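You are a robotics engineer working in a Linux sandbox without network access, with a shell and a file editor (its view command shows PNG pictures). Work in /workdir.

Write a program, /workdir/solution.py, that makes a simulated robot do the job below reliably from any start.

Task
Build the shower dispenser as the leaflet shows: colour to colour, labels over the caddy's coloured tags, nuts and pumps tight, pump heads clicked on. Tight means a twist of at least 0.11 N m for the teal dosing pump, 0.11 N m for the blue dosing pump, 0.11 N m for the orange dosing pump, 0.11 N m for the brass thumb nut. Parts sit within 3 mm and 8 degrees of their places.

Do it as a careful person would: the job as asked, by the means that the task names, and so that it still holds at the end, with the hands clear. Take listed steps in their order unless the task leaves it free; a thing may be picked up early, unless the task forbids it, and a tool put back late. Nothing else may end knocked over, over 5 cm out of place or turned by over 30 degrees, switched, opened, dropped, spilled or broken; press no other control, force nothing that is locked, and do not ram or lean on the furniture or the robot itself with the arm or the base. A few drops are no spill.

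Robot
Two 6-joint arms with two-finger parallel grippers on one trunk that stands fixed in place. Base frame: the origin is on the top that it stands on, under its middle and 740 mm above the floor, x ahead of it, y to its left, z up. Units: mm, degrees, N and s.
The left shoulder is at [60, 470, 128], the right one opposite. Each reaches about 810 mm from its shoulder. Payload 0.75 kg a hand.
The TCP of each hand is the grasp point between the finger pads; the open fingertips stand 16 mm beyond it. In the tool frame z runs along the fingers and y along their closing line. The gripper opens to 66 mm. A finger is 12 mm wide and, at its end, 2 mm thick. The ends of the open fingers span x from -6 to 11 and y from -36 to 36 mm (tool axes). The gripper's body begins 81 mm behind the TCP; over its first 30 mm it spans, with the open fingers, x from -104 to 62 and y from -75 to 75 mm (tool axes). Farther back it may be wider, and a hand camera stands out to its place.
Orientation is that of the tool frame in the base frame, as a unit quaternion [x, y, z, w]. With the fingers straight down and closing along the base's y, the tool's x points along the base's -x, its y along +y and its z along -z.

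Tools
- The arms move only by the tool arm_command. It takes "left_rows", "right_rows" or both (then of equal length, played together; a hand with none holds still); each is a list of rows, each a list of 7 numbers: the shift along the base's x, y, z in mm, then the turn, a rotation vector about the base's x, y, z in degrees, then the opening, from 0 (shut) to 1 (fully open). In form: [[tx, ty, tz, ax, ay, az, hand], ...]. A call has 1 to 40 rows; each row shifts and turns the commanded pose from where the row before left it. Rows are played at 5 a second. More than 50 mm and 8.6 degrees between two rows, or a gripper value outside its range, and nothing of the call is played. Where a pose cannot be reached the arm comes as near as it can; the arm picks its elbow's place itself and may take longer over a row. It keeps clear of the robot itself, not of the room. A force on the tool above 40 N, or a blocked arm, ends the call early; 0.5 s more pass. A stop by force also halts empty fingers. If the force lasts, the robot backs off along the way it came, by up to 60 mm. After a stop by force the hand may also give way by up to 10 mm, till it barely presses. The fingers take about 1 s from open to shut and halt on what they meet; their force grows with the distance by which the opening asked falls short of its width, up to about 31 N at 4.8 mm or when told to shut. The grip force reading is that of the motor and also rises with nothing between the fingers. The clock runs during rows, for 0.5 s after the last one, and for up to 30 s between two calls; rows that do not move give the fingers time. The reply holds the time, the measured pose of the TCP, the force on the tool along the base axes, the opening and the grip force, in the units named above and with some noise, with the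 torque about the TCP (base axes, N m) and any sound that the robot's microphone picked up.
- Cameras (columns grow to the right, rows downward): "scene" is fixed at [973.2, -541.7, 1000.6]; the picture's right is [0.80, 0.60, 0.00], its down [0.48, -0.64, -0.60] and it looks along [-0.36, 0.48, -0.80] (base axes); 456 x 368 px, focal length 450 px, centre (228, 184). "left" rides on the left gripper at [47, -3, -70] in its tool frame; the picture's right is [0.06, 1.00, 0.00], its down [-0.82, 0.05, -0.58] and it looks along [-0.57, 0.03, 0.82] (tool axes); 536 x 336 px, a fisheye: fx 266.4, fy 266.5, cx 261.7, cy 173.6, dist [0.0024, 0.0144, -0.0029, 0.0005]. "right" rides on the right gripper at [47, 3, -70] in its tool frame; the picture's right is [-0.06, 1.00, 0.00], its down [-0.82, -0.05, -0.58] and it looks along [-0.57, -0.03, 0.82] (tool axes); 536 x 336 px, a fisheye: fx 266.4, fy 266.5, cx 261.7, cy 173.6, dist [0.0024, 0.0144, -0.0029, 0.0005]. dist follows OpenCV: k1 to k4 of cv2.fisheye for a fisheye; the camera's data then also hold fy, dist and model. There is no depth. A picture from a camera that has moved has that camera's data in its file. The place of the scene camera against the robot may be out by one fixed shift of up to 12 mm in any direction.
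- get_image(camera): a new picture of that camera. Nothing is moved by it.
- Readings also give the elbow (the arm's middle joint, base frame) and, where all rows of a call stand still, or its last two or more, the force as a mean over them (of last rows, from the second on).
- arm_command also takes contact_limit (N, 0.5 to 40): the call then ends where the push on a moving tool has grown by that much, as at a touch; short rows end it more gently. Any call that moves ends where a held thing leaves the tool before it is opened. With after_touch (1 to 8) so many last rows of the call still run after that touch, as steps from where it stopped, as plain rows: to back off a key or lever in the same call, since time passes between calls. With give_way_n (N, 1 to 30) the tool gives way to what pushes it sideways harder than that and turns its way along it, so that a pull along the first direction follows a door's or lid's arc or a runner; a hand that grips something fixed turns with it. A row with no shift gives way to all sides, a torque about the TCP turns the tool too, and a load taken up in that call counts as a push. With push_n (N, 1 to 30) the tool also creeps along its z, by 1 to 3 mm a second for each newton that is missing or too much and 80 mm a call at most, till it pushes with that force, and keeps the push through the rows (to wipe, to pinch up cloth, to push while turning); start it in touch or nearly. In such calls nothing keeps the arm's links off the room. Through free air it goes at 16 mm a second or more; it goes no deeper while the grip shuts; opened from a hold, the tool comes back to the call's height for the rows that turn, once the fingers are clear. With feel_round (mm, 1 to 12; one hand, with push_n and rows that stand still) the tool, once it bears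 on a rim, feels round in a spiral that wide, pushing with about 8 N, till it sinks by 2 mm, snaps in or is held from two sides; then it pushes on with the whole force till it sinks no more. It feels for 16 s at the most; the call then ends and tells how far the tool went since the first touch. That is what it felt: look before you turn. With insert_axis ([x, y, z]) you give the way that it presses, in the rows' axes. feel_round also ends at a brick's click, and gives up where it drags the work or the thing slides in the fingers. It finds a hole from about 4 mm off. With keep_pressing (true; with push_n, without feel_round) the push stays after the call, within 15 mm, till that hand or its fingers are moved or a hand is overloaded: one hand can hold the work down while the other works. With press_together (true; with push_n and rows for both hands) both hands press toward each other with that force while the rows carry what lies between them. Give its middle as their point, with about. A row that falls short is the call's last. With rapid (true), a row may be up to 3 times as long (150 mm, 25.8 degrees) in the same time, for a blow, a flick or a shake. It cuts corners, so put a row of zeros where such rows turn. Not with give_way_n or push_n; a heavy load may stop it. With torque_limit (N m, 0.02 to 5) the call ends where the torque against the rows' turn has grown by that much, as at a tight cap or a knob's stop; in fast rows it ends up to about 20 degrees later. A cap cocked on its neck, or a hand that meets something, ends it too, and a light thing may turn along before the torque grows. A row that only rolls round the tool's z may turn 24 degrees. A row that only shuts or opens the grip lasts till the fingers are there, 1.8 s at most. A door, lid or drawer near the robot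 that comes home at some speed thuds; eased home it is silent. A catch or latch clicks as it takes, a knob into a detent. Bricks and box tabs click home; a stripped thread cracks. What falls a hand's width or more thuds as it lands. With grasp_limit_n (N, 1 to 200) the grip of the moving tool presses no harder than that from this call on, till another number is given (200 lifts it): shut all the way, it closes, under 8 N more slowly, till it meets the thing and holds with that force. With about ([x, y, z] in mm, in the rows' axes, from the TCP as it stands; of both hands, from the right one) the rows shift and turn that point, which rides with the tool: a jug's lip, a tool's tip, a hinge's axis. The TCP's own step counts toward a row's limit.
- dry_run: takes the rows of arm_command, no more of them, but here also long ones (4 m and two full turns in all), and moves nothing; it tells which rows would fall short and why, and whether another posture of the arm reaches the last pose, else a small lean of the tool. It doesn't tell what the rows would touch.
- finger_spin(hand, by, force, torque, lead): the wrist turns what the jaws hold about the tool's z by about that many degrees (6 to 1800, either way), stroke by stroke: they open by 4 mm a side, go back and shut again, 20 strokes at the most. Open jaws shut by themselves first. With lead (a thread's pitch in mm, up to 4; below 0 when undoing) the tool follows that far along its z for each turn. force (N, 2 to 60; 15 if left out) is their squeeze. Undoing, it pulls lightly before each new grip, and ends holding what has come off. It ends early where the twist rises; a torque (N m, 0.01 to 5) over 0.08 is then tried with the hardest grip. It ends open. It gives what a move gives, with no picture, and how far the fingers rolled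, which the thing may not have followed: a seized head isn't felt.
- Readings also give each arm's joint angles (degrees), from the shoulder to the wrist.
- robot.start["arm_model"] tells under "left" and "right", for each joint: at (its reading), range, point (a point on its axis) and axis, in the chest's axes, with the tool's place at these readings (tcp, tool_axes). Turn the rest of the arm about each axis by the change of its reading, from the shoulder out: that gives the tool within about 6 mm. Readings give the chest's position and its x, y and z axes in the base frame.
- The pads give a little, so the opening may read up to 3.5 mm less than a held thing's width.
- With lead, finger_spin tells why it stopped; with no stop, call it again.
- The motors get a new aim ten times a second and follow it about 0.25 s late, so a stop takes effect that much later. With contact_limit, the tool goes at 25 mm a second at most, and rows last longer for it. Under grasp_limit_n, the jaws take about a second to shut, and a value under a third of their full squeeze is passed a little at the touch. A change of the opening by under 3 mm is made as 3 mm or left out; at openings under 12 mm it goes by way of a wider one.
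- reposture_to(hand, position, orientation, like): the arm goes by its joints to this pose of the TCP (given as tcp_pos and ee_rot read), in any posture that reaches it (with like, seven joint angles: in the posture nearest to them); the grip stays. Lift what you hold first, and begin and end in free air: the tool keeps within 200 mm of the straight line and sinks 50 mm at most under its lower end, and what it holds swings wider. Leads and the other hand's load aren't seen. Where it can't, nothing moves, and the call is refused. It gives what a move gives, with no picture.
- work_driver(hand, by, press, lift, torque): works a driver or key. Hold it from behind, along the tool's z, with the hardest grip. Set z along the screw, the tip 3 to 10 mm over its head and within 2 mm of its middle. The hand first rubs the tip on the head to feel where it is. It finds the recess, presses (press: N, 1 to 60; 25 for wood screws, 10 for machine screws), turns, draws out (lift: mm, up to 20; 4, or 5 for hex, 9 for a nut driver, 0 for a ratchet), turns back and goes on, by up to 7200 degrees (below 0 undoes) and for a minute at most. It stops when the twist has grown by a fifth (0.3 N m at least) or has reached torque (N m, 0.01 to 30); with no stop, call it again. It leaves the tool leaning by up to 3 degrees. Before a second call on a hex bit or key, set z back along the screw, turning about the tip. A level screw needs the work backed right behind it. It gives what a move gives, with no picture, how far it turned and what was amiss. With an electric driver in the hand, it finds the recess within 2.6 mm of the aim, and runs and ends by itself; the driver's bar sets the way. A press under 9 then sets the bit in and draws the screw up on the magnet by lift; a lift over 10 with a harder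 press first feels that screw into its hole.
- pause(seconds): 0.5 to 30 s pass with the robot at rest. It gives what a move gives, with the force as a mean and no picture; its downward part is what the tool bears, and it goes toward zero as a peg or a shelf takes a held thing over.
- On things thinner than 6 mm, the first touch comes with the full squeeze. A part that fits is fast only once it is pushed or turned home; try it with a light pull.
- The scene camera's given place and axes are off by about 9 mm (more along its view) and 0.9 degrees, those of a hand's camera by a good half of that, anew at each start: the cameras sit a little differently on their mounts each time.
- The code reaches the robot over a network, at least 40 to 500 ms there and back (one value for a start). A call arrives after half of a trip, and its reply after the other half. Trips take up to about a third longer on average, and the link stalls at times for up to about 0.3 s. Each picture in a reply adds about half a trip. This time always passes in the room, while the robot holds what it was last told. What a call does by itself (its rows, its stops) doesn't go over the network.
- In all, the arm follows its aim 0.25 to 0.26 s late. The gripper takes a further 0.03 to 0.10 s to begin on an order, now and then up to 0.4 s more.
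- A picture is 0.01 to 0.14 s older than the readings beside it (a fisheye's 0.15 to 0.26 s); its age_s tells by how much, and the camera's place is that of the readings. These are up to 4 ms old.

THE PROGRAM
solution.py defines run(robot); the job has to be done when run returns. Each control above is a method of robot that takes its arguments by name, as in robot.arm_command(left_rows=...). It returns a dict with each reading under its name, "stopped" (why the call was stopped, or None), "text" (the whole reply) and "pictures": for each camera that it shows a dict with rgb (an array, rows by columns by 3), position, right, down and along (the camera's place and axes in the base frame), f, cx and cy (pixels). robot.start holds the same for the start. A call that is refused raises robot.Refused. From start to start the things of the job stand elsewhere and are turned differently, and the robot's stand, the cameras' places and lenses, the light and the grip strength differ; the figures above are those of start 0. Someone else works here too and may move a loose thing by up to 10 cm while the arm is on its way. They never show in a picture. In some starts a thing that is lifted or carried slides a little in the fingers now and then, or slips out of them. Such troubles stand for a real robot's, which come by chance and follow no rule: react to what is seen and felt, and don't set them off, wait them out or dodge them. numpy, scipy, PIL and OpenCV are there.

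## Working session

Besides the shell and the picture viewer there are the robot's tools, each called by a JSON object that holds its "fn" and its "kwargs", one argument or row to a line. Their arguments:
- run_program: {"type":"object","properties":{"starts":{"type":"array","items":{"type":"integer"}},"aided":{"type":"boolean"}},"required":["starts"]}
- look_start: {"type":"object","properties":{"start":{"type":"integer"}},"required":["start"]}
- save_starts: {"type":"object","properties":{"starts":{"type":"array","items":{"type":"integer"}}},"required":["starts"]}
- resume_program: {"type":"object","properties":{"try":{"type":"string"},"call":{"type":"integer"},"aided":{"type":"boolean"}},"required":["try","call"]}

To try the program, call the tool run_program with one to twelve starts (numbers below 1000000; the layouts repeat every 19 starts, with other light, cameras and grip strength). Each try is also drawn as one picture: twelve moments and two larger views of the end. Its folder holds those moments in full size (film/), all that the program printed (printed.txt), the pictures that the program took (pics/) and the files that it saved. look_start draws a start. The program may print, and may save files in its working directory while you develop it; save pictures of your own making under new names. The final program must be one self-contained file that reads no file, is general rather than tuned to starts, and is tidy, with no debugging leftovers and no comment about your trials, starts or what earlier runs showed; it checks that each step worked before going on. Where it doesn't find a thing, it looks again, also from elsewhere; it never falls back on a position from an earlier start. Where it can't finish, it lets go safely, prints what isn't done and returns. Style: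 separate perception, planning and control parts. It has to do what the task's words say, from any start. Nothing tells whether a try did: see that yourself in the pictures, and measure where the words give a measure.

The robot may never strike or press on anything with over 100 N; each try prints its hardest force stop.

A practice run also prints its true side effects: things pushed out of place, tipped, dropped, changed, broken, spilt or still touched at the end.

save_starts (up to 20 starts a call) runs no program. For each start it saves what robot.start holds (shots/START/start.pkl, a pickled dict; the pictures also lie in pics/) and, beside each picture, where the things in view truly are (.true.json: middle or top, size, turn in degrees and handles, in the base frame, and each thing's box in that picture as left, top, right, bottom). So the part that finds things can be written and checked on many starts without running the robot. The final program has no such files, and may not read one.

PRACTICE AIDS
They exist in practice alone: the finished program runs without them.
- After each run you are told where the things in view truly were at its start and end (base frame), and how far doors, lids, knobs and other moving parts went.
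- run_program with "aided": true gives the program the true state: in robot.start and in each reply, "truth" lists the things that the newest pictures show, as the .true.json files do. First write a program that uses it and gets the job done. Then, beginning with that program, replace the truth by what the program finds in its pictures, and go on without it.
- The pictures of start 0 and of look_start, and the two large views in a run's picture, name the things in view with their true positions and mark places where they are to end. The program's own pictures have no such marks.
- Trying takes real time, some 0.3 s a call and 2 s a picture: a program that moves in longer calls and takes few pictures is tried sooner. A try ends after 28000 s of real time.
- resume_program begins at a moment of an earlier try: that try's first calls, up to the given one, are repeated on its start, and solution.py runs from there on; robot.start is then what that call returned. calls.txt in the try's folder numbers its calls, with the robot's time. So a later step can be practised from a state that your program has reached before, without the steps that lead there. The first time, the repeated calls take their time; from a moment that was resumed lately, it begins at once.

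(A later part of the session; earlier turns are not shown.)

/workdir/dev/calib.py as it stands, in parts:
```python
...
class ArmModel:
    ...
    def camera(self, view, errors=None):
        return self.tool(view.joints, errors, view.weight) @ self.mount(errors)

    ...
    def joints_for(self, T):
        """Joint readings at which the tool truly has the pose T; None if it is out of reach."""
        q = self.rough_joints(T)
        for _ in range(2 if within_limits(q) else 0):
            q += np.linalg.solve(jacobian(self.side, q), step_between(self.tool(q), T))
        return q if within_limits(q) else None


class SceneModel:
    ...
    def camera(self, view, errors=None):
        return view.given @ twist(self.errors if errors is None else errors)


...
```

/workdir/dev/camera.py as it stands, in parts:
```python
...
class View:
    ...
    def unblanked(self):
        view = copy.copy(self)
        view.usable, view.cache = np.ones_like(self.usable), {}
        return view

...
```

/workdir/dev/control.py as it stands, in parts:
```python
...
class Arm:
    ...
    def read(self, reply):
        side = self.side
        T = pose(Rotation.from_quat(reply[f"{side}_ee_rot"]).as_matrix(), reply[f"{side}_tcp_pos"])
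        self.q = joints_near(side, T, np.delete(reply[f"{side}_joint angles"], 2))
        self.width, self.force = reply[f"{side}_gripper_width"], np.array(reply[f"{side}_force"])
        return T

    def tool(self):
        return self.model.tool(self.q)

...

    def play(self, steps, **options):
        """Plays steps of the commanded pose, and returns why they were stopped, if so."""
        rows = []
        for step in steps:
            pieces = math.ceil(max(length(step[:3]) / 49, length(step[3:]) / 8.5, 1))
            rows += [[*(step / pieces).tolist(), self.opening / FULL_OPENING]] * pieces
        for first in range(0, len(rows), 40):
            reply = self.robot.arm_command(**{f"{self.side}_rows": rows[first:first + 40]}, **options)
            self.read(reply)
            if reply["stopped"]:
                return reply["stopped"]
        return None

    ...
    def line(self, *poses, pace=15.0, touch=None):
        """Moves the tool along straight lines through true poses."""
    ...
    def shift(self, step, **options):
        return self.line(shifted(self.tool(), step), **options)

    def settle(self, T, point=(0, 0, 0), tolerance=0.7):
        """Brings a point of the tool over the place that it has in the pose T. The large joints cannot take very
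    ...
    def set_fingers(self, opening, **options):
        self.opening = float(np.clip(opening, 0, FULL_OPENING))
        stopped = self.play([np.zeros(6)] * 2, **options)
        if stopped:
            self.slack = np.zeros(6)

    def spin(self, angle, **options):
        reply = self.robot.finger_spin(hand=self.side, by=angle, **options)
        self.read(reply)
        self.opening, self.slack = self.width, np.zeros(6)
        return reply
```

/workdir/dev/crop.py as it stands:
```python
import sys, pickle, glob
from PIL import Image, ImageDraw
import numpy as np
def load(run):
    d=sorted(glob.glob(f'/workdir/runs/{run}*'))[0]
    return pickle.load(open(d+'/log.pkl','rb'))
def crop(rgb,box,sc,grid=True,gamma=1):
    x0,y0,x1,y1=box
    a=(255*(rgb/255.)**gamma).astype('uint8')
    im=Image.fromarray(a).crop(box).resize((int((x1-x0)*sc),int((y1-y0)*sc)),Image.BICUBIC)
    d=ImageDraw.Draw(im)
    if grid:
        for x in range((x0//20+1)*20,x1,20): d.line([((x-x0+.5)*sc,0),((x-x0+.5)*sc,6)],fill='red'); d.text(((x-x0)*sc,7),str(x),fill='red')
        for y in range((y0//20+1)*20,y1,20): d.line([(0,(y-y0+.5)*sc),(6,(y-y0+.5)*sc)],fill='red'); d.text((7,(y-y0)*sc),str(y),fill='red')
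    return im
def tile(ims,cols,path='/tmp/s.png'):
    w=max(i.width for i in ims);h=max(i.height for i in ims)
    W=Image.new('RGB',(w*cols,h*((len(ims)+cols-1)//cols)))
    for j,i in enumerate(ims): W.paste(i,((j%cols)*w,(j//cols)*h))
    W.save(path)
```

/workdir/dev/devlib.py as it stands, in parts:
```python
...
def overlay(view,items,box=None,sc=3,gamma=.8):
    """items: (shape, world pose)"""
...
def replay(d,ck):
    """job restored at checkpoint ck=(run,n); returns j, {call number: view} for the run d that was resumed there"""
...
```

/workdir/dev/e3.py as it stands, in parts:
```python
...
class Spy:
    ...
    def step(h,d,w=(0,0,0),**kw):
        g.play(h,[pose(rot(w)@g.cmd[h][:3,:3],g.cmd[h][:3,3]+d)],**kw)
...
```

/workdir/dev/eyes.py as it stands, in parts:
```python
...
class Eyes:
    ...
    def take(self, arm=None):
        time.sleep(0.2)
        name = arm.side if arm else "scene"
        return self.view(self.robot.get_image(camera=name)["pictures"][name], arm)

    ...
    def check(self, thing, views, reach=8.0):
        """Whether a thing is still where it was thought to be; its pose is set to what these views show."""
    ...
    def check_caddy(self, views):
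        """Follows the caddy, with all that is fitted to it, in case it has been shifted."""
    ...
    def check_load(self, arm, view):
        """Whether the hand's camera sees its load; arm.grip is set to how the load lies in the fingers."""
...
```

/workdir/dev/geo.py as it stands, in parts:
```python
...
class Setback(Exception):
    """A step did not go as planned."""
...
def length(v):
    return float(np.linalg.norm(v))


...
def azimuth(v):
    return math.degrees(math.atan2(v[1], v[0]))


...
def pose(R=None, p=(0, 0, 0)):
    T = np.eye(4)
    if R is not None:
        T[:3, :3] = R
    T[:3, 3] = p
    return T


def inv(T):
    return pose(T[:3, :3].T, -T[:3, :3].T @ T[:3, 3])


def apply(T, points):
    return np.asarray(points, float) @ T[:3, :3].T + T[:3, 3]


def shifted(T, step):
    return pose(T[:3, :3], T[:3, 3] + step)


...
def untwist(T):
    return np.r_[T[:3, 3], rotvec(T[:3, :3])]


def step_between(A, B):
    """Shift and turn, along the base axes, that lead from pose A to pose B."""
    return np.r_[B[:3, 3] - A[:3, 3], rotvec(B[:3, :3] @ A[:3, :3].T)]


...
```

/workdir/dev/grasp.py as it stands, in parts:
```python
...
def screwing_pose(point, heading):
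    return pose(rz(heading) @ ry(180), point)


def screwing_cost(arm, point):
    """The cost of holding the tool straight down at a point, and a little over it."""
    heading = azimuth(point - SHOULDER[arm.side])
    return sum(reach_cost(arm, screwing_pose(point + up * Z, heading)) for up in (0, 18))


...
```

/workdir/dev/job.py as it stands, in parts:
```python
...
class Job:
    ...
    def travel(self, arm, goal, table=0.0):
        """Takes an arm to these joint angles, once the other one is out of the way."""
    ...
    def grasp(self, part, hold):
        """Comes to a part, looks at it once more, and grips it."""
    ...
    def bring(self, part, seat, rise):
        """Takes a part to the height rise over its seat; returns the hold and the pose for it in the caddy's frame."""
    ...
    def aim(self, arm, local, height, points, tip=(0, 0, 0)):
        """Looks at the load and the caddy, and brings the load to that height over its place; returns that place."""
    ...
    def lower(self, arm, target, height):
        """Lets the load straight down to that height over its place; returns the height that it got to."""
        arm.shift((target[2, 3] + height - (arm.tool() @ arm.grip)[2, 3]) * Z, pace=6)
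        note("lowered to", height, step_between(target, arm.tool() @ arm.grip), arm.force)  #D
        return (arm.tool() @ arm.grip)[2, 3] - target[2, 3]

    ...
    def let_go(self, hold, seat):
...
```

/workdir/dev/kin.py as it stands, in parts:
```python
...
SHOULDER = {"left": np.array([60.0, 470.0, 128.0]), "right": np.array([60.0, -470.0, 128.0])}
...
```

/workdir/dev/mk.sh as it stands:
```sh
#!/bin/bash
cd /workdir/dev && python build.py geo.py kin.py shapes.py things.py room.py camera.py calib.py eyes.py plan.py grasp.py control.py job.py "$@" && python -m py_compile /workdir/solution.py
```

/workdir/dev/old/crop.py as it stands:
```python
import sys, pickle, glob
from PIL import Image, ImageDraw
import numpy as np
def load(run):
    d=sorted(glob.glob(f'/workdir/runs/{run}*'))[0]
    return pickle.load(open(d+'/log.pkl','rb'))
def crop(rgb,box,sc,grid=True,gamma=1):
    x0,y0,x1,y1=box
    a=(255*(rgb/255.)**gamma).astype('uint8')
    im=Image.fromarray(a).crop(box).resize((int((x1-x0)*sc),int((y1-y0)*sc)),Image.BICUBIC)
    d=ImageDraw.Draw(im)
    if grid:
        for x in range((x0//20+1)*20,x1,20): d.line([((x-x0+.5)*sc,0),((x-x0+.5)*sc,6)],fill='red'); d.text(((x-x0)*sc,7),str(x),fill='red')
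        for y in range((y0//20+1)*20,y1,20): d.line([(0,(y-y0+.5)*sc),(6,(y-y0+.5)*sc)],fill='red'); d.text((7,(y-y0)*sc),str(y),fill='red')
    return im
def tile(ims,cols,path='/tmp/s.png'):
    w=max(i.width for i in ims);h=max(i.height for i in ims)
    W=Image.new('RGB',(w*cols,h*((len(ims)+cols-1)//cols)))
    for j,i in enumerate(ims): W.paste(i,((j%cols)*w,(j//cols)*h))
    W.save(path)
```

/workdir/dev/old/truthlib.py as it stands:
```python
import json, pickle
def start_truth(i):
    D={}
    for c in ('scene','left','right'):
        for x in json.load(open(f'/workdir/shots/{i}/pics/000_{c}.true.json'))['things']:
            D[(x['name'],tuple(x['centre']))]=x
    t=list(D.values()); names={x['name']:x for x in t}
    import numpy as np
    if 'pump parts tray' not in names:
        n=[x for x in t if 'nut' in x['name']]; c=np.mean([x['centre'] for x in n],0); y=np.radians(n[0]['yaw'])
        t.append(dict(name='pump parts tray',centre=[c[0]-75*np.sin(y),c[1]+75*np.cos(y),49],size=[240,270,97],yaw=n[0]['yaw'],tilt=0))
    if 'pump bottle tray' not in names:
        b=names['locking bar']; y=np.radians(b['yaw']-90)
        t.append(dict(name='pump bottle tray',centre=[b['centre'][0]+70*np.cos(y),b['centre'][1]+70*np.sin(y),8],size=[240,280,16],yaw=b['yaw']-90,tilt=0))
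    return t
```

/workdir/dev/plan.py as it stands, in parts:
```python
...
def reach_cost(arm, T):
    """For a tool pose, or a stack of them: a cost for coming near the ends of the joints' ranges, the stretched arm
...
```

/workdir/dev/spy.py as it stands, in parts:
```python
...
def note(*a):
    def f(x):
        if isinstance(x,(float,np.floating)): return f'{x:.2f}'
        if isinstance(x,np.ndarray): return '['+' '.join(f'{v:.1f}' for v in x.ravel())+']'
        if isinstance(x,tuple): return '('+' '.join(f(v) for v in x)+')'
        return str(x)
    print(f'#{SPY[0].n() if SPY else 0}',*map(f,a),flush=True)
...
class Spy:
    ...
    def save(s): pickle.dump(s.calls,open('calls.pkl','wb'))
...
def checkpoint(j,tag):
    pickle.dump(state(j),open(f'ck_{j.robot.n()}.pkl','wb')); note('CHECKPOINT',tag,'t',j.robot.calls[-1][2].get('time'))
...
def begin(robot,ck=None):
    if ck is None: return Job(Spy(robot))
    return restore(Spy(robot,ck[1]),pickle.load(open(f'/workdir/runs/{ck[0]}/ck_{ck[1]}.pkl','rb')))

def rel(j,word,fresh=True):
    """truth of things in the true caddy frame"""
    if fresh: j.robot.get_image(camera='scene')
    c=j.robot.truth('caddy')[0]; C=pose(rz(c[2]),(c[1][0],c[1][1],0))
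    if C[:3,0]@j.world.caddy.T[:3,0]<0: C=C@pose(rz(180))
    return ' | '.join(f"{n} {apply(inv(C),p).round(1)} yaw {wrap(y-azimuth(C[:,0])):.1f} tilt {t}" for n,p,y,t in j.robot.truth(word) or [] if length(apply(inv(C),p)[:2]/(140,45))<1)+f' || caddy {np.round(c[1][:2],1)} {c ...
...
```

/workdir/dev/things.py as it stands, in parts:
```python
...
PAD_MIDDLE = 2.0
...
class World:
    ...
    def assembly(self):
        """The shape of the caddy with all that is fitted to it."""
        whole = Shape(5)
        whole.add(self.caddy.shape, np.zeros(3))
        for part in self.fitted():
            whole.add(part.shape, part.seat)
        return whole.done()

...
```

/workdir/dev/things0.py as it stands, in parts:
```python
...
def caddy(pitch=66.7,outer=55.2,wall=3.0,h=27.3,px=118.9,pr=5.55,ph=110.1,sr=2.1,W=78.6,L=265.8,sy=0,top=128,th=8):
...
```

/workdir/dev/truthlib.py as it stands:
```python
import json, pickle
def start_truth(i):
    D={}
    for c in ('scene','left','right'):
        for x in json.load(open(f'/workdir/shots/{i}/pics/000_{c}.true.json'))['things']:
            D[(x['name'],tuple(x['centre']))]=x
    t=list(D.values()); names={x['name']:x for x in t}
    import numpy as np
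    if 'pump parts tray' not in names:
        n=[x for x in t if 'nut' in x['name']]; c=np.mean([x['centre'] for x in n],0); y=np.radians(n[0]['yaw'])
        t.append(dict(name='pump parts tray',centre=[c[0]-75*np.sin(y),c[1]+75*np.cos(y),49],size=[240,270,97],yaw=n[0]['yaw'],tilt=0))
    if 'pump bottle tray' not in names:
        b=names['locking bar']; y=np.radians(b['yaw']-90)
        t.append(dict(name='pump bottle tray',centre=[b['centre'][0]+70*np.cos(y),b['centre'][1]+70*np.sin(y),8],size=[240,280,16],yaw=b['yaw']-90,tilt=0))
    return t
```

{"fn": "resume_program", "kwargs": {
  "try": "012_start15",
  "call": 153,
  "aided": true
}}

```text
start 15: the program ran to its end; ended at 542 s after 114 calls; force stops 0; side effects: none; picture: runs/014_start15/film.png
truly, at the start (base frame, mm): dispenser caddy middle [462.0, 9.0, 64.0], turned 96.0 degrees; teal pump bottle middle [603.0, -302.0, 65.0], turned 92.0 degrees; blue pump bottle middle [521.0, -305.0, 65.0], turned 92.0 degrees; orange pump bottle middle [439.0, -307.0, 65.0], turned 92.0 degrees; locking bar middle [537.0, -424.0, 19.0], turned -178.0 degrees; teal dosing pump middle [458.0, 434.0, 15.0], turned -99.0 degrees; teal pump head middle [517.0, 251.0, 13.0], turned 92.0 degrees; blue dosing pump middle [373.0, 343.0, 15.0], turned 24.0 degrees; blue pump head middle [514.0, 317.0, 13.0], turned 92.0 degrees; orange dosing pump middle [677.0, 321.0, 15.0], turned 171.0 degrees; orange pump head middle [526.0, 398.0, 13.0], turned -67.0 degrees; brass thumb nut middle [585.0, 280.0, 12.0], turned 92.0 degrees; brass thumb nut middle [583.0, 360.0, 12.0], turned 92.0 degrees; dispenser leaflet middle [189.0, 14.0, 133.0], turned 95.0 degrees; pump parts tray middle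 [509.0, 317.0, 49.0], turned 92.0 degrees; pump bottle tray middle [534.0, -354.0, 8.0], turned 92.0 degrees
truly, at the end (base frame, mm): dispenser caddy middle [371.0, 39.0, 64.0], turned 102.0 degrees; teal pump bottle middle [384.0, -25.0, 70.0], turned 101.0 degrees; blue pump bottle middle [371.0, 40.0, 70.0], turned 102.0 degrees; orange pump bottle middle [358.0, 104.0, 70.0], turned 102.0 degrees; locking bar middle [371.0, 39.0, 113.0], turned 101.0 degrees; teal dosing pump middle [458.0, 434.0, 15.0], turned -99.0 degrees; teal pump head middle [517.0, 251.0, 13.0], turned 92.0 degrees; blue dosing pump middle [373.0, 343.0, 15.0], turned 24.0 degrees; blue pump head middle [514.0, 317.0, 13.0], turned 92.0 degrees; orange dosing pump middle [677.0, 321.0, 15.0], turned 171.0 degrees; orange pump head middle [526.0, 398.0, 13.0], turned -67.0 degrees; brass thumb nut middle [347.0, 155.0, 130.0], turned 166.0 degrees; brass thumb nut middle [395.0, -76.0, 130.0], turned 60.0 degrees; dispenser leaflet middle [189.0, 14.0, 133.0], turned 95.0 degrees; pump parts tray middle [509.0, 317.0, 49.0], turned 92.0 degrees; pump bottle tray middle [534.0, -354.0, 8.0], turned 92.0 degrees
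load True [-0.1 -0.5 0.1] [-1.6 0.1 -1.4] (0.86 1.00) 24.80
#223 left [0.5 -0.5 -0.8] [52.3 41.4 48.2 25.7 62.6 126.8]
#224 load True [-0.5 1.9 -0.6] [0.3 0.0 -0.2] (0.84 0.98) 24.80
#224 lookout [-10.0 -17.3 24.0]
#226 load True [-0.1 -0.8 -0.8] [0.0 0.0 -0.0] (0.83 0.98) 24.80
#226 caddy seen [-0.5 0.2 0.2 -0.5 0.0 0.8] 0.32
#231 settled 3 [0.1 -0.3 -0.4 -0.5 -0.0 -0.2]
#232 brass [-117.7   -0.5  141. ] yaw -43.0 tilt 1 || caddy [370.  39.] 102.0
#232 CHECKPOINT nut over t None
#233 lowered to 10 [0.3 -0.3 14.9 -0.6 -0.4 -0.4] [4.6 -6.4 0.6]
#234 brass [-118.7   -0.3  141. ] yaw -43.0 tilt 2 || caddy [370.  39.] 102.0
#235 lowered to 6 [-0.0 -0.7 9.0 -1.1 -0.2 -0.4] [0.2 -1.1 6.1]
#236 brass [-118.7   -0.3  135. ] yaw -43.0 tilt 1 || caddy [370.  39.] 102.0
#237 lowered to 2 [-0.3 -2.8 8.0 -1.8 0.0 0.0] [1.0 -2.5 9.8]
#238 brass [-119.6   -0.1  134. ] yaw -44.0 tilt 9 || caddy [370.  39.] 102.0
#241 sits [0.2 0.5 -0.2 -0.1 0.1 0.0] 0.63
#242 brass [-117.5    0.4  130. ] yaw -42.0 tilt 0 || caddy [370.  39.] 102.0
#242 CHECKPOINT nut on t None
#242 plan second nut 2.86 inf
#244 seen [-0.4 0.6 -0.1 0.0 -0.1 -0.0] 0.70
#246 arrived [0.6 0.2 -0.2 0.0 0.3 -0.0]
#247 gripped [0.4 0.4 -0.6 0.0 0.3 -0.0] 24.80 25.60
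#249 load True [0.7 -0.3 0.4] [0.2 0.1 -1.6] (0.68 0.90) 24.80
#251 left [-0.0 0.0 -1.0] [49.6 13.7 84.7 -4.8 81.4 -107.0]
#252 load True [1.5 1.0 1.2] [-0.0 -0.1 0.2] (0.63 0.71) 24.80
#252 lookout [-17.3 -10.0 24.0]
#254 load True [-0.4 0.3 1.1] [-0.4 0.0 0.4] (0.62 0.66) 24.80
#254 caddy seen [0.3 -0.9 0.8 0.3 -0.1 0.1] 0.48
#256 settled 0 [0.6 0.1 0.8 0.0 0.2 0.2]
#257 brass [118.   -2.6 141. ] yaw 77.0 tilt 1 | brass [-117.5    0.4  130. ] yaw -42.0 tilt 0 || caddy [370.  39.] 102.0
#257 CHECKPOINT nut over t None
#258 lowered to 10 [1.0 0.3 10.3 -0.1 0.2 0.3] [-0.1 0.4 6.7]
#259 brass [118.   -2.6 135. ] yaw 77.0 tilt 2 | brass [-117.5    0.4  130. ] yaw -42.0 tilt 0 || caddy [370.  39.] 102.0
#260 lowered to 6 [2.0 0.9 3.9 0.0 0.3 0.4] [-0.8 -0.4 2.5]
#261 brass [118.5  -0.6 130. ] yaw 64.0 tilt 0 | brass [-117.5    0.4  130. ] yaw -42.0 tilt 0 || caddy [371.  39.] 102.0
#262 lowered to 2 [2.0 0.9 3.9 0.0 0.3 0.4] [1.0 -0.6 11.2]
#263 brass [118.5  -0.6 130. ] yaw 64.0 tilt 0 | brass [-117.5    0.4  130. ] yaw -42.0 tilt 0 || caddy [371.  39.] 102.0
#266 sits [-1.1 -0.6 -0.2 -0.0 0.0 0.0] 0.62
#267 brass [118.5  -0.6 130. ] yaw 64.0 tilt 0 | brass [-117.5    0.4  130. ] yaw -42.0 tilt 0 || caddy [371.  39.] 102.0
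#267 CHECKPOINT nut on t None
```

```bash
cd /workdir/dev; sed -n 1,45p ../runs/014_start15/printed.txt
```

```text
#153 plan locking bar 11.33 inf
#155 seen [0.5 0.8 0.9 0.7 0.6 -0.1] 0.46
#157 arrived [1.5 -0.1 2.0 0.1 -0.4 0.0]
#161 gripped [0.1 0.1 1.8 0.5 -0.1 0.1] 43.20 44
#163 load True [-0.3 0.1 -0.0] [-0.9 -0.1 2.0] (0.59 0.90) 43.20
#165 load True [0.8 -0.4 0.2] [-0.9 0.0 0.8] (0.71 0.87) 43.20
#165 lookout [-34.6 -20.0 32.0]
#167 load True [0.9 0.8 0.4] [-0.1 -0.1 2.4] (0.62 0.82) 43.20
#167 caddy seen [0.5 0.4 -0.2 -0.1 0.1 -0.2] 0.33
#169 settled 0 [0.3 -0.2 -1.6 0.0 -0.1 0.2]
#170 load True [-0.0 -0.6 -0.1] [0.6 0.2 -2.8] (0.68 0.90) 43.20
#172 load True [0.7 -0.5 0.3] [0.1 -0.0 0.0] (0.67 0.92) 43.20
#172 stirred [0.2 -0.3 14.9 -1.2 0.1 0.5] [5.3 8.8 1.8]
#173 lowered to 6 [0.4 -0.1 8.7 -1.2 0.1 0.5] [4.0 8.5 3.7]
#174 load True [-0.1 -2.7 0.1] [0.0 0.0 -0.1] (0.72 0.92) 43.20
#175 low [0.5 -0.2 8.8 -3.8 -0.5 0.3] locking [ -1.4  -1.7 122. ] yaw 0.0 tilt 4 || caddy [370.  40.] 102.0
#177 load True [0.3 -1.3 0.1] [0.0 -0.0 1.0] (0.68 0.78) 43.20
#177 lookout [-40.0 0.0 57.0]
#179 load True [-0.7 -0.4 -0.4] [-0.6 -0.1 0.6] (0.65 0.61) 43.20
#179 caddy seen [0.0 -0.4 0.1 0.1 -0.1 0.0] 0.34
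#185 settled 4 [-0.6 0.1 -1.8 0.3 0.6 0.1]
#186 load True [0.1 1.4 0.1] [0.7 0.1 -1.5] (0.67 0.90) 43.20
#188 load True [0.7 -1.5 0.3] [0.1 -0.0 0.0] (0.68 0.94) 43.20
#188 stirred [2.6 1.9 20.8 1.3 1.1 -0.1] [2.8 4.4 8.9]
#189 lowered to 6 [3.0 3.8 21.1 2.6 0.5 -0.2] [-1.9 -2.5 13.4]
#190 load True [1.2 -1.1 0.5] [0.1 0.0 -0.1] (0.66 0.94) 43.20
#191 low [3.0 3.7 21.3 1.2 1.5 -0.2] locking [  2.1  -4.5 135. ] yaw -1.0 tilt 2 || caddy [370.  39.] 102.0
#193 load True [-1.1 1.0 -0.5] [-1.1 -0.1 2.2] (0.69 0.87) 43.20
#193 lookout [-40.0 0.0 57.0]
#195 load True [-0.3 -0.1 -0.1] [-0.2 -0.1 0.3] (0.68 0.84) 43.20
#195 caddy seen [0.4 0.1 -0.1 -0.1 0.0 0.1] 0.33
#203 settled 6 [0.0 0.2 -1.4 0.1 0.3 -0.2]
#204 load True [-0.5 -1.0 -0.3] [1.3 0.1 -2.4] (0.66 0.92) 43.20
#206 load True [1.3 0.2 0.6] [-0.4 0.1 -0.0] (0.72 0.91) 43.20
#206 stirred [-0.5 -0.7 12.6 -0.9 1.0 0.4] [-1.1 -1.1 -0.6]
#207 lowered to 6 [-0.3 -0.8 8.7 -0.8 1.0 0.5] [0.1 2.4 1.7]
#208 load True [0.5 -0.2 0.3] [0.4 -0.0 -0.5] (0.73 0.89) 43.20
#209 low [-0.4 -0.7 9.3 -1.2 1.5 0.4] locking [ -0.2  -1.  122. ] yaw 0.0 tilt 1 || caddy [370.  39.] 102.0
#210 lowered to -1 [-0.5 0.0 3.0 -1.0 1.6 0.4] [0.3 0.7 4.9]
#213 sits [-1.0 0.1 -0.8 -0.1 -0.5 0.3] 0.52
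#214 locking [  0.   0. 113.] yaw 0.0 tilt 0 || caddy [370.  39.] 102.0
#214 CHECKPOINT bar t None
#214 plan first nut 12.59 inf
#217 seen [-0.8 -0.0 -0.0 -0.1 -0.0 -0.0] 0.65
#219 arrived [0.1 -0.9 -0.2 -0.0 -0.3 -0.0]
```

```bash
cd /workdir/dev; cat > tb5.py <<'E'
from devlib import *
j,V=replay('014_start15',('012_start15',153)); print(list(V))
w=j.world; a=j.arms[1]; ims=[]
a.load=w.bar
a.q=V[170].q; a.grip=inv(a.tool())@w.caddy.T@pose(p=(0,0,110+23))
for n in (170,170,167,170,172,186,204,206):
    v=V[n]; a.q=v.q
    g=a.grip; j.eyes.check_load(a,v)
    if n==167: j.eyes.check_caddy([v])
    print(n,j.eyes.proof,untwist(inv(w.caddy.T)@a.tool()@a.grip), apply(inv(w.caddy.T),v.camera[:3,3]))
    if n!=167: ims.append((overlay(v.unblanked(),[(w.assembly(),w.caddy.T)],(190,70,340,336),2.2,.55)))
tile(ims[2:],5)
E
python tb5.py
```

```text
[155, 163, 165, 167, 170, 172, 174, 175, 177, 179, 186, 188, 190, 191, 193, 195, 204, 206, 208, 209, 213, 214, 217, 222, 224, 226, 232, 234, 236, 238, 241, 242, 244, 249, 252, 254, 257, 259, 261, 263, 266, 267]
170 (np.float64(0.5610309315761606), np.float64(0.9033881156338724)) [ -0.2  -1.1 135.1  -0.5   0.7   0.1] [ 11.1  -1.  233.9]
170 (np.float64(0.6540704527508422), np.float64(0.848541653507965)) [  0.   -1.1 132.3   0.6   0.    0.1] [ 11.1  -1.  233.9]
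167 0.33030881425906033 [-12.4  39.5 140.7   1.7  -0.9  -0.1] [ -3.1  38.  242.5]
170 (np.float64(0.652111049620314), np.float64(0.8991915467166615)) [ -0.7  -0.3 135.2   0.1   0.6   0.3] [ 10.6   0.  234.1]
172 (np.float64(0.6669054647535491), np.float64(0.9444444444444444)) [ -0.3  -0.1 124.9   0.5   1.1   0.6] [ 10.8   0.6 223.7]
186 (np.float64(0.6600837057975137), np.float64(0.8867349131661727)) [ -0.4   0.8 133.9   1.   -1.8   0.1] [  0.4   0.  233.2]
204 (np.float64(0.6240528788261208), np.float64(0.905634915651592)) [ -0.1  -0.3 135.2  -0.3   0.8  -0. ] [  0.5   0.8 234.5]
206 (np.float64(0.6950955041226846), np.float64(0.9103139890192845)) [ -1.    0.5 122.6   1.1   0.6   0.6] [  0.    1.6 222. ]
```

View /tmp/s.png

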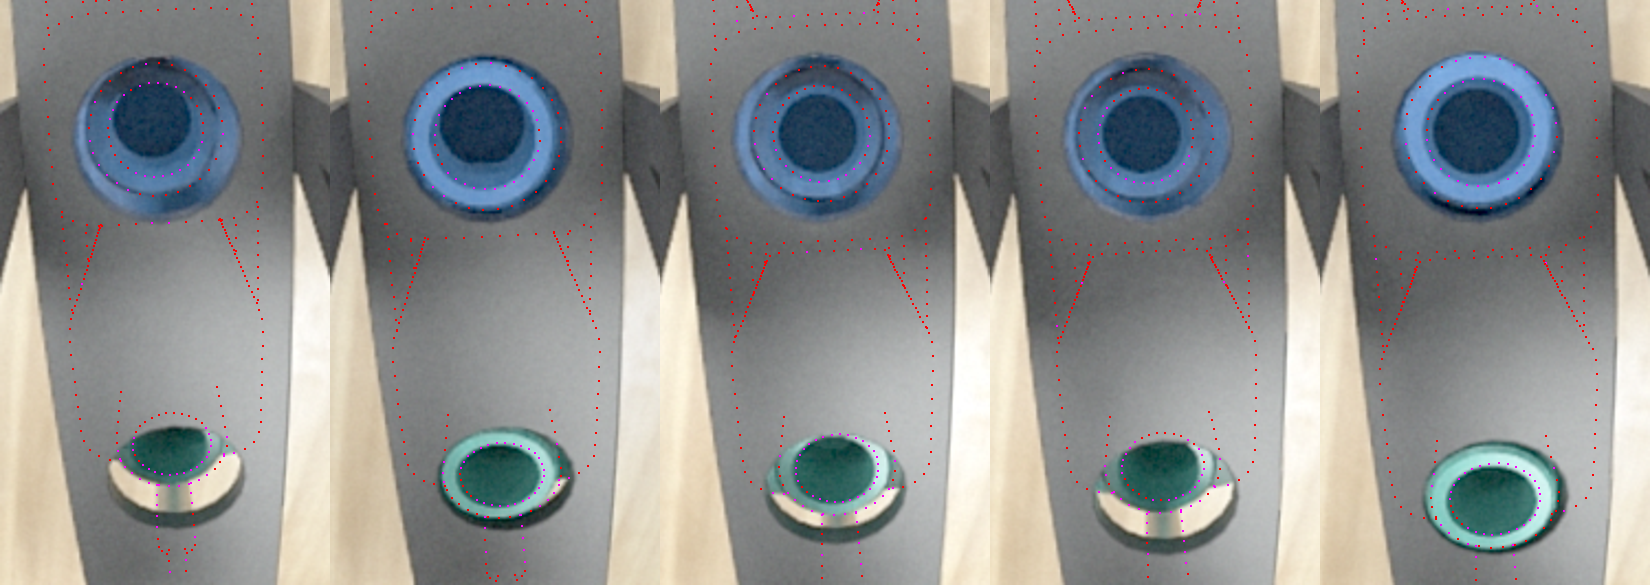

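```bash
cd /workdir/dev; cat >> job.py <<'E'

    def close_round(self, part, tips, width):
        """Puts the open fingers of the better arm round an upright part from straight above, their tips at that height."""
        point = np.r_[part.T[:2, 3], tips + 16]
        arm = min(self.arms, key=lambda arm: screwing_cost(arm, point))
        arm.opening = width + 14
        T = screwing_pose(point, azimuth(point - SHOULDER[arm.side])) @ pose(p=-PAD_MIDDLE * X)
        G = inv(pose(p=part.T[:3, 3])) @ T
        high = max(up for up in range(20, 56, 5) if up == 20 or reach_cost(arm, shifted(T, up * Z)) < 12)
        self.travel(arm, arm.model.joints_for(shifted(T, high * Z)))
        view = self.eyes.take(arm)
        self.eyes.check_caddy([view])
        before = part.T  #D
        if not self.eyes.check(part, [view]):
            raise Setback(f"the {part.name} is not where it was")
        note("round", arm.side, high, step_between(before, part.T), self.eyes.proof, arm.q)  #D
        T = pose(p=part.T[:3, 3]) @ G
        arm.line(T, pace=8)
        arm.settle(T)
        return arm
E
cat > m_b.py <<'E'
from spy import *
def run(robot):
    j=begin(robot,('014_start15',267)); w=j.world
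    try:
        for nut,lead in zip(w.nuts,(None,1.5)):
            arm=j.close_round(nut,119 if lead is None else 123,25.6); checkpoint(j,'round nut')
            for k in range(6):
                T=arm.tool()
                r=arm.spin(360,force=15,torque=.2,**({'lead':lead} if lead else {})); note(r['text'][:420] if k==0 else r['text'][:200].replace('\n',' '),r['stopped'],step_between(T,arm.tool()),arm.width,r['time'],rel(j,'nut'))
                if r['stopped']: break
            note(list(r))
            arm.set_fingers(40); arm.shift(35*Z); checkpoint(j,'nut tight')
        for p in w.pumps[::-1][:1]:
            x=w.socket[p.paint]
            hold,local=j.bring(p,(x,0,120),108); arm=hold.arm
            note(arm.side,hold.grasp.G[:3,2],hold.grasp.width,arm.q); checkpoint(j,'pump over')
            target=j.aim(arm,local,102,[(x,0,130)],(0,0,-86)); note(rel(j,'dosing'))
            for h in (80,36,20,10,4,-2): j.lower(arm,target,h); note(rel(j,'dosing'))
            j.let_go(hold,(x,0,120)); note(rel(j,'dosing')); checkpoint(j,'pump on')
    except Exception: traceback.print_exc(file=__import__('sys').stdout)
    finally: j.robot.save()
E
./mk.sh spy.py m_b.py
```

```text
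(no output)
```

{"fn": "resume_program", "kwargs": {
  "try": "014_start15",
  "call": 267,
  "aided": true
}}

```text
start 15: the program ran to its end; ended at 652 s after 9 calls; force stops 0; side effects: none; picture: runs/015_start15/film.png
truly, at the start (base frame, mm): dispenser caddy middle [462.0, 9.0, 64.0], turned 96.0 degrees; teal pump bottle middle [603.0, -302.0, 65.0], turned 92.0 degrees; blue pump bottle middle [521.0, -305.0, 65.0], turned 92.0 degrees; orange pump bottle middle [439.0, -307.0, 65.0], turned 92.0 degrees; locking bar middle [537.0, -424.0, 19.0], turned -178.0 degrees; teal dosing pump middle [458.0, 434.0, 15.0], turned -99.0 degrees; teal pump head middle [517.0, 251.0, 13.0], turned 92.0 degrees; blue dosing pump middle [373.0, 343.0, 15.0], turned 24.0 degrees; blue pump head middle [514.0, 317.0, 13.0], turned 92.0 degrees; orange dosing pump middle [677.0, 321.0, 15.0], turned 171.0 degrees; orange pump head middle [526.0, 398.0, 13.0], turned -67.0 degrees; brass thumb nut middle [585.0, 280.0, 12.0], turned 92.0 degrees; brass thumb nut middle [583.0, 360.0, 12.0], turned 92.0 degrees; dispenser leaflet middle [189.0, 14.0, 133.0], turned 95.0 degrees; pump parts tray middle [509.0, 317.0, 49.0], turned 92.0 degrees; pump bottle tray middle [534.0, -354.0, 8.0], turned 92.0 degrees
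truly, at the end (base frame, mm): dispenser caddy middle [371.0, 39.0, 64.0], turned 102.0 degrees; teal pump bottle middle [384.0, -25.0, 70.0], turned 101.0 degrees; blue pump bottle middle [372.0, 39.0, 70.0], turned 102.0 degrees; orange pump bottle middle [359.0, 104.0, 70.0], turned 102.0 degrees; locking bar middle [371.0, 40.0, 113.0], turned 101.0 degrees; teal dosing pump middle [458.0, 434.0, 15.0], turned -99.0 degrees; teal pump head middle [517.0, 251.0, 13.0], turned 92.0 degrees; blue dosing pump middle [373.0, 343.0, 15.0], turned 24.0 degrees; blue pump head middle [514.0, 317.0, 13.0], turned 92.0 degrees; orange dosing pump middle [677.0, 321.0, 15.0], turned 171.0 degrees; orange pump head middle [526.0, 398.0, 13.0], turned -67.0 degrees; brass thumb nut middle [348.0, 155.0, 130.0], turned 166.0 degrees; brass thumb nut middle [395.0, -77.0, 129.0], turned -152.0 degrees; dispenser leaflet middle [189.0, 14.0, 133.0], turned 95.0 degrees; pump bottle tray middle [534.0, -354.0, 8.0], turned 92.0 degrees; pump parts tray middle [509.0, 317.0, 49.0], turned 92.0 degrees
#270 round right 55 [0.7 0.6 -0.3 0.2 0.1 -0.0] 0.71 [51.2 34.4 46.5 -2.5 96.0 -0.7]
#271 CHECKPOINT round nut t 555.70
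#273 time: 640.9
left_tcp_pos: [343.5, 471.2, 318.9]
left_ee_rot: [0.0, 0.987, -0.003, 0.163]
left_force: [1.4, 0.1, 1.4]
left_mean force: [1.86, 0.01, 1.8]
left_wrist_torque: [-0.02, 0.08, 0.0]
left_gripper_width: 41.2
left_finger_force: 0.1
left_joint angles: [-0.6, -24.3, 0.0, 98.4, 0.4, 87.2, -0.5]
left_elbow: [-9.1, 469.0, 426.1]
right_tcp_pos: [395.1, -67.3, 131.5]
right_ee_rot: [0.884, 0.466, 0.029, 0.001]
right_fo None [1.1 -1.3 -2.0 -1.7 0.6 -176.4] 65.60 640.90 brass [118.2  -1.6 130. ] yaw 64.0 tilt 0 | brass [-118.5    0.6  129. ] yaw 106.0 tilt 0 || caddy [371.  39.] 102.0
#275 time: 650.5 left_tcp_pos: [343.5, 471.2, 318.9] left_ee_rot: [0.0, 0.987, -0.003, 0.163] left_force: [1.0, 0.2, 1.0] left_mean force: [1.69, -0.3, 1.66] left_wrist_torque: [0.05, 0.07, -0.02] left_gri the jaws are shut, and hold nothing [2.0 -1.8 -0.1 0.0 0.0 -0.3] 35.20 650.50 brass [118.2  -1.6 130. ] yaw 64.0 tilt 0 | brass [-118.5    0.6  129. ] yaw 106.0 tilt 0 || caddy [371.  39.] 102.0
#275 ['stopped', 'text', 'time', 'left_tcp_pos', 'left_ee_rot', 'left_force', 'left_mean force', 'left_wrist_torque', 'left_gripper_width', 'left_finger_force', 'left_joint angles', 'left_elbow', 'right_tcp_pos', 'right_ee_rot', 'right_force', 'right_mean force', 'right_wrist_torque', 'right_gripper_width', 'right_finger_force', 'right_joint angles', 'right_elbow', 'chest position', 'chest axes', 'fingers rolled', 'strokes', 'truth', 'pictures']
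Traceback (most recent call last):
  File "solution.py", line 2066, in run
    arm.set_fingers(40); arm.shift(35*Z); checkpoint(j,'nut tight')
                         ~~~~~~~~~^^^^^^
  File "solution.py", line 1695, in shift
    return self.line(shifted(self.tool(), step), **options)
           ~~~~~~~~~^^^^^^^^^^^^^^^^^^^^^^^^^^^^^^^^^^^^^^^
  File "solution.py", line 1691, in line
    raise Setback(f"the {self.side} arm cannot reach along that line")
<run_path>.Setback: the right arm cannot reach along that line
```

```bash
cd /workdir/dev; head -c 6000 ../runs/015_start15/printed.txt
```

```text
#270 round right 55 [0.7 0.6 -0.3 0.2 0.1 -0.0] 0.71 [51.2 34.4 46.5 -2.5 96.0 -0.7]
#271 CHECKPOINT round nut t 555.70
#273 time: 640.9
left_tcp_pos: [343.5, 471.2, 318.9]
left_ee_rot: [0.0, 0.987, -0.003, 0.163]
left_force: [1.4, 0.1, 1.4]
left_mean force: [1.86, 0.01, 1.8]
left_wrist_torque: [-0.02, 0.08, 0.0]
left_gripper_width: 41.2
left_finger_force: 0.1
left_joint angles: [-0.6, -24.3, 0.0, 98.4, 0.4, 87.2, -0.5]
left_elbow: [-9.1, 469.0, 426.1]
right_tcp_pos: [395.1, -67.3, 131.5]
right_ee_rot: [0.884, 0.466, 0.029, 0.001]
right_fo None [1.1 -1.3 -2.0 -1.7 0.6 -176.4] 65.60 640.90 brass [118.2  -1.6 130. ] yaw 64.0 tilt 0 | brass [-118.5    0.6  129. ] yaw 106.0 tilt 0 || caddy [371.  39.] 102.0
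#275 time: 650.5 left_tcp_pos: [343.5, 471.2, 318.9] left_ee_rot: [0.0, 0.987, -0.003, 0.163] left_force: [1.0, 0.2, 1.0] left_mean force: [1.69, -0.3, 1.66] left_wrist_torque: [0.05, 0.07, -0.02] left_gri the jaws are shut, and hold nothing [2.0 -1.8 -0.1 0.0 0.0 -0.3] 35.20 650.50 brass [118.2  -1.6 130. ] yaw 64.0 tilt 0 | brass [-118.5    0.6  129. ] yaw 106.0 tilt 0 || caddy [371.  39.] 102.0
#275 ['stopped', 'text', 'time', 'left_tcp_pos', 'left_ee_rot', 'left_force', 'left_mean force', 'left_wrist_torque', 'left_gripper_width', 'left_finger_force', 'left_joint angles', 'left_elbow', 'right_tcp_pos', 'right_ee_rot', 'right_force', 'right_mean force', 'right_wrist_torque', 'right_gripper_width', 'right_finger_force', 'right_joint angles', 'right_elbow', 'chest position', 'chest axes', 'fingers rolled', 'strokes', 'truth', 'pictures']
Traceback (most recent call last):
  File "solution.py", line 2066, in run
    arm.set_fingers(40); arm.shift(35*Z); checkpoint(j,'nut tight')
                         ~~~~~~~~~^^^^^^
  File "solution.py", line 1695, in shift
    return self.line(shifted(self.tool(), step), **options)
           ~~~~~~~~~^^^^^^^^^^^^^^^^^^^^^^^^^^^^^^^^^^^^^^^
  File "solution.py", line 1691, in line
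    raise Setback(f"the {self.side} arm cannot reach along that line")
<run_path>.Setback: the right arm cannot reach along that line
```

```bash
cd /workdir/dev; cat > tx.py <<'E'
import pickle,sys,re
C=pickle.load(open(f'/workdir/runs/{sys.argv[1]}/calls.pkl','rb'))
for n,k,r in C:
    if n==(sys.argv[2] if len(sys.argv)>2 else 'finger_spin'): print(k,'=>',' | '.join(l for l in r['text'].split('\n') if not re.match('left_|chest|right_elbow|truth|right_mean',l))[:900])
E
python tx.py 015_start15; tail -8 ../runs/015_start15/calls.txt; ls ../runs/015_start15/film
```

```text
{'hand': 'right', 'by': 360, 'force': 15, 'torque': 0.2} => time: 640.9 | right_tcp_pos: [395.1, -67.3, 131.5] | right_ee_rot: [0.884, 0.466, 0.029, 0.001] | right_force: [-4.1, -3.8, -0.8] | right_wrist_torque: [0.03, 0.0, 0.01] | right_gripper_width: 65.6 | right_finger_force: 0.1 | right_joint angles: [50.8, 33.1, 0.0, 60.0, -1.4, 83.8, 175.3] | fingers rolled: 203.0 | strokes: 5
{'hand': 'right', 'by': 360, 'force': 15, 'torque': 0.2} => time: 650.5 | right_tcp_pos: [397.1, -69.1, 131.4] | right_ee_rot: [0.886, 0.464, 0.029, 0.001] | right_force: [-4.1, -3.2, -0.1] | right_wrist_torque: [-0.06, -0.07, -0.09] | right_gripper_width: 35.2 | right_finger_force: 13.0 | right_joint angles: [50.4, 33.1, 0.0, 60.0, -1.3, 83.8, 175.3] | fingers rolled: 0.0 | strokes: 0 | stopped: the jaws are shut, and hold nothing
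269 552.0 s arm_command
270 552.4 s get_image
271 555.7 s arm_command
272 640.9 s finger_spin
273 641.0 s get_image
274 650.5 s finger_spin
275 650.6 s get_image
276 651.9 s arm_command
00_350s.png
01_374s.png
02_395s.png
03_418s.png
04_448s.png
05_473s.png
06_527s.png
07_542s.png
08_641s.png
09_641s.png
10_651s.png
11_652s.png
```

```bash
cd /workdir/dev; python - <<'E'
s=open('control.py').read()
s=s.replace('''        self.width, self.force = reply[f"{side}_gripper_width"], np.array(reply[f"{side}_force"])
''','''        self.width, self.force = reply[f"{side}_gripper_width"], np.array(reply[f"{side}_force"])
        self.twist = -T[:3, 2] @ reply[f"{side}_wrist_torque"]
''')
s=s.replace('def play(self, steps, **options):','def play(self, steps, most_turn=8.5, **options):').replace('length(step[3:]) / 8.5','length(step[3:]) / most_turn')
a=s.index("    def spin(")
s=s[:a]+'''    def roll(self, angle, pace=20.0, **options):
        """Turns the tool about its own axis, clockwise as seen from behind."""
        axis = self.aim(self.q, self.slack)[:3, 2]
        return self.play([np.r_[0, 0, 0, angle * axis], np.zeros(6)], pace, **options)
'''
open('control.py','w').write(s)
E
cat > m_b.py <<'E'
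from spy import *
def run(robot):
    j=begin(robot,('015_start15',271)); w=j.world; arm=j.arms[1]; T0=arm.tool()
    R=lambda:j.robot.calls[-1][2]
    def show(tag): note(tag,'q6',arm.q[5],'tw',arm.twist,step_between(T0,arm.tool())[:3],'w',arm.width,R().get('right_finger_force'),R().get('time'))
    try:
        for k in range(9):
            arm.roll(-160-arm.q[5]); show('back')
            arm.set_fingers(0,grasp_limit_n=12); show('shut')
            for m in range(4):
                q=arm.q[5]; s=arm.roll(80,torque_limit=.2); show(f'roll {s}')
                if s: break
            note(rel(j,'nut'))
            if s: break
            arm.set_fingers(34)
        checkpoint(j,'seated')
        for m in range(10):
            arm.roll(3); show('more')
        note(rel(j,'nut'))
    except Exception: traceback.print_exc(file=__import__('sys').stdout)
    finally: j.robot.save()
E
./mk.sh spy.py m_b.py
```

```text
(no output)
```

{"fn": "resume_program", "kwargs": {
  "try": "015_start15",
  "call": 271,
  "aided": true
}}

```text
start 15: the program ran to its end; ended at 666 s after 66 calls; force stops 0; side effects: caddy nut1 is still touched; picture: runs/016_start15/film.png
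truly, at the start (base frame, mm): dispenser caddy middle [462.0, 9.0, 64.0], turned 96.0 degrees; teal pump bottle middle [603.0, -302.0, 65.0], turned 92.0 degrees; blue pump bottle middle [521.0, -305.0, 65.0], turned 92.0 degrees; orange pump bottle middle [439.0, -307.0, 65.0], turned 92.0 degrees; locking bar middle [537.0, -424.0, 19.0], turned -178.0 degrees; teal dosing pump middle [458.0, 434.0, 15.0], turned -99.0 degrees; teal pump head middle [517.0, 251.0, 13.0], turned 92.0 degrees; blue dosing pump middle [373.0, 343.0, 15.0], turned 24.0 degrees; blue pump head middle [514.0, 317.0, 13.0], turned 92.0 degrees; orange dosing pump middle [677.0, 321.0, 15.0], turned 171.0 degrees; orange pump head middle [526.0, 398.0, 13.0], turned -67.0 degrees; brass thumb nut middle [585.0, 280.0, 12.0], turned 92.0 degrees; brass thumb nut middle [583.0, 360.0, 12.0], turned 92.0 degrees; dispenser leaflet middle [189.0, 14.0, 133.0], turned 95.0 degrees; pump parts tray middle [509.0, 317.0, 49.0], turned 92.0 degrees; pump bottle tray middle [534.0, -354.0, 8.0], turned 92.0 degrees
truly, at the end (base frame, mm): dispenser caddy middle [375.0, 53.0, 64.0], turned 104.0 degrees; teal pump bottle middle [390.0, -11.0, 70.0], turned 104.0 degrees; blue pump bottle middle [375.0, 54.0, 70.0], turned 104.0 degrees; orange pump bottle middle [359.0, 117.0, 70.0], turned 104.0 degrees; locking bar middle [375.0, 54.0, 113.0], turned 104.0 degrees; teal dosing pump middle [458.0, 434.0, 15.0], turned -99.0 degrees; teal pump head middle [517.0, 251.0, 13.0], turned 92.0 degrees; blue dosing pump middle [373.0, 343.0, 15.0], turned 24.0 degrees; blue pump head middle [514.0, 317.0, 13.0], turned 92.0 degrees; orange dosing pump middle [677.0, 321.0, 15.0], turned 171.0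 degrees; orange pump head middle [526.0, 398.0, 13.0], turned -67.0 degrees; brass thumb nut middle [346.0, 168.0, 130.0], turned 168.0 degrees; brass thumb nut middle [403.0, -61.0, 124.0], turned 82.0 degrees; dispenser leaflet middle [189.0, 14.0, 133.0], turned 95.0 degrees; pump bottle tray middle [534.0, -354.0, 8.0], turned 92.0 degrees; pump parts tray middle [509.0, 317.0, 49.0], turned 92.0 degrees
8.] 102.0
#304 back q6 -159.40 tw -0.07 [-2.6 1.6 -1.0] w 34.00 0.40 617.20
#305 shut q6 -159.83 tw -0.08 [-0.4 -0.5 -1.1] w 24.00 9.80 619.10
#306 roll None q6 -80.39 tw 0.10 [-0.3 -3.0 -0.6] w 24.00 10.10 620.70
#307 roll None q6 -0.02 tw 0.11 [-1.4 -2.2 -0.7] w 24.00 10.20 622.60
#308 roll None q6 80.06 tw 0.07 [-1.9 0.2 -0.8] w 24.00 9.90 624.20
#309 roll None q6 160.16 tw 0.09 [-0.1 0.8 -0.9] w 24.00 10.80 625.90
#310 brass [117.5  -0.4 130. ] yaw 64.0 tilt 0 | brass [-118.7   -0.3  125. ] yaw -167.0 tilt 0 || caddy [372.  39.] 102.0
#312 back q6 -159.35 tw -0.06 [-5.3 0.0 0.5] w 34.00 0.00 631.70
#313 shut q6 -159.37 tw -0.05 [-2.5 -2.1 0.4] w 24.00 10.00 633.60
#314 roll None q6 -79.81 tw 0.08 [-2.0 0.3 -0.0] w 24.40 11.60 635.20
#315 roll None q6 -0.56 tw 0.09 [0.1 0.1 0.2] w 24.00 10.20 636.90
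#316 roll None q6 79.22 tw 0.14 [0.5 -1.8 -0.5] w 24.40 11.00 638.50
#317 roll None q6 159.40 tw 0.08 [-1.5 -2.7 -0.8] w 24.00 11.30 640.10
#318 brass [117.5  -0.4 130. ] yaw 64.0 tilt 0 | brass [-118.5    0.6  124. ] yaw -122.0 tilt 0 || caddy [372.  39.] 102.0
#320 back q6 -159.64 tw -0.05 [-4.8 0.3 -0.2] w 34.00 0.10 645.70
#321 shut q6 -159.84 tw -0.06 [-1.6 -1.9 -0.2] w 25.60 9.90 647.40
#322 roll None q6 -80.28 tw 0.11 [-1.3 -1.0 -0.3] w 26.40 12.00 649.00
#323 roll None q6 -0.17 tw 0.06 [-0.6 -0.9 -0.1] w 25.20 9.80 651.20
#324 roll None q6 79.84 tw 0.12 [7.3 -8.1 -1.8] w 25.20 9.40 652.80
#325 roll stopped in row 3 (right hand): the held thing left the tool; the commanded pose is now the measured one q6 134.07 tw 0.01 [6.3 -10.5 -3.4] w 0.00 0.00 655.00
#326 brass [118.1   0.4 130. ] yaw 64.0 tilt 0 | brass [-118.1   -0.4  124. ] yaw -32.0 tilt 0 || caddy [373.  53.] 103.0
#326 CHECKPOINT seated t None
#327 more q6 136.34 tw 0.10 [6.4 -10.5 -3.3] w 0.00 1.30 656.30
#328 more q6 139.44 tw 0.11 [7.0 -10.5 -3.4] w 0.00 1.20 657.40
#329 more q6 142.48 tw 0.04 [5.8 -10.7 -3.6] w 0.00 0.20 658.40
#330 more q6 145.42 tw 0.11 [5.9 -10.8 -3.6] w 0.00 0.60 659.40
#331 more q6 148.56 tw 0.11 [5.8 -11.0 -3.7] w 0.00 0.40 660.50
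#332 more q6 151.69 tw 0.11 [5.8 -11.1 -3.7] w 0.00 0.60 661.80
#333 more q6 154.32 tw 0.10 [5.8 -11.1 -3.8] w 0.00 0.90 662.80
#334 more q6 157.31 tw 0.09 [5.7 -11.2 -3.9] w 0.00 0.30 663.90
#335 more q6 160.21 tw 0.12 [5.6 -11.4 -4.0] w 0.00 0.50 664.90
#336 more q6 163.53 tw 0.09 [5.6 -11.5 -4.1] w 0.00 0.50 665.90
#337 brass [118.6   0.3 130. ] yaw 64.0 tilt 0 | brass [-117.4    0.4  124. ] yaw -22.0 tilt 0 || caddy [375.  53.] 104.0
```

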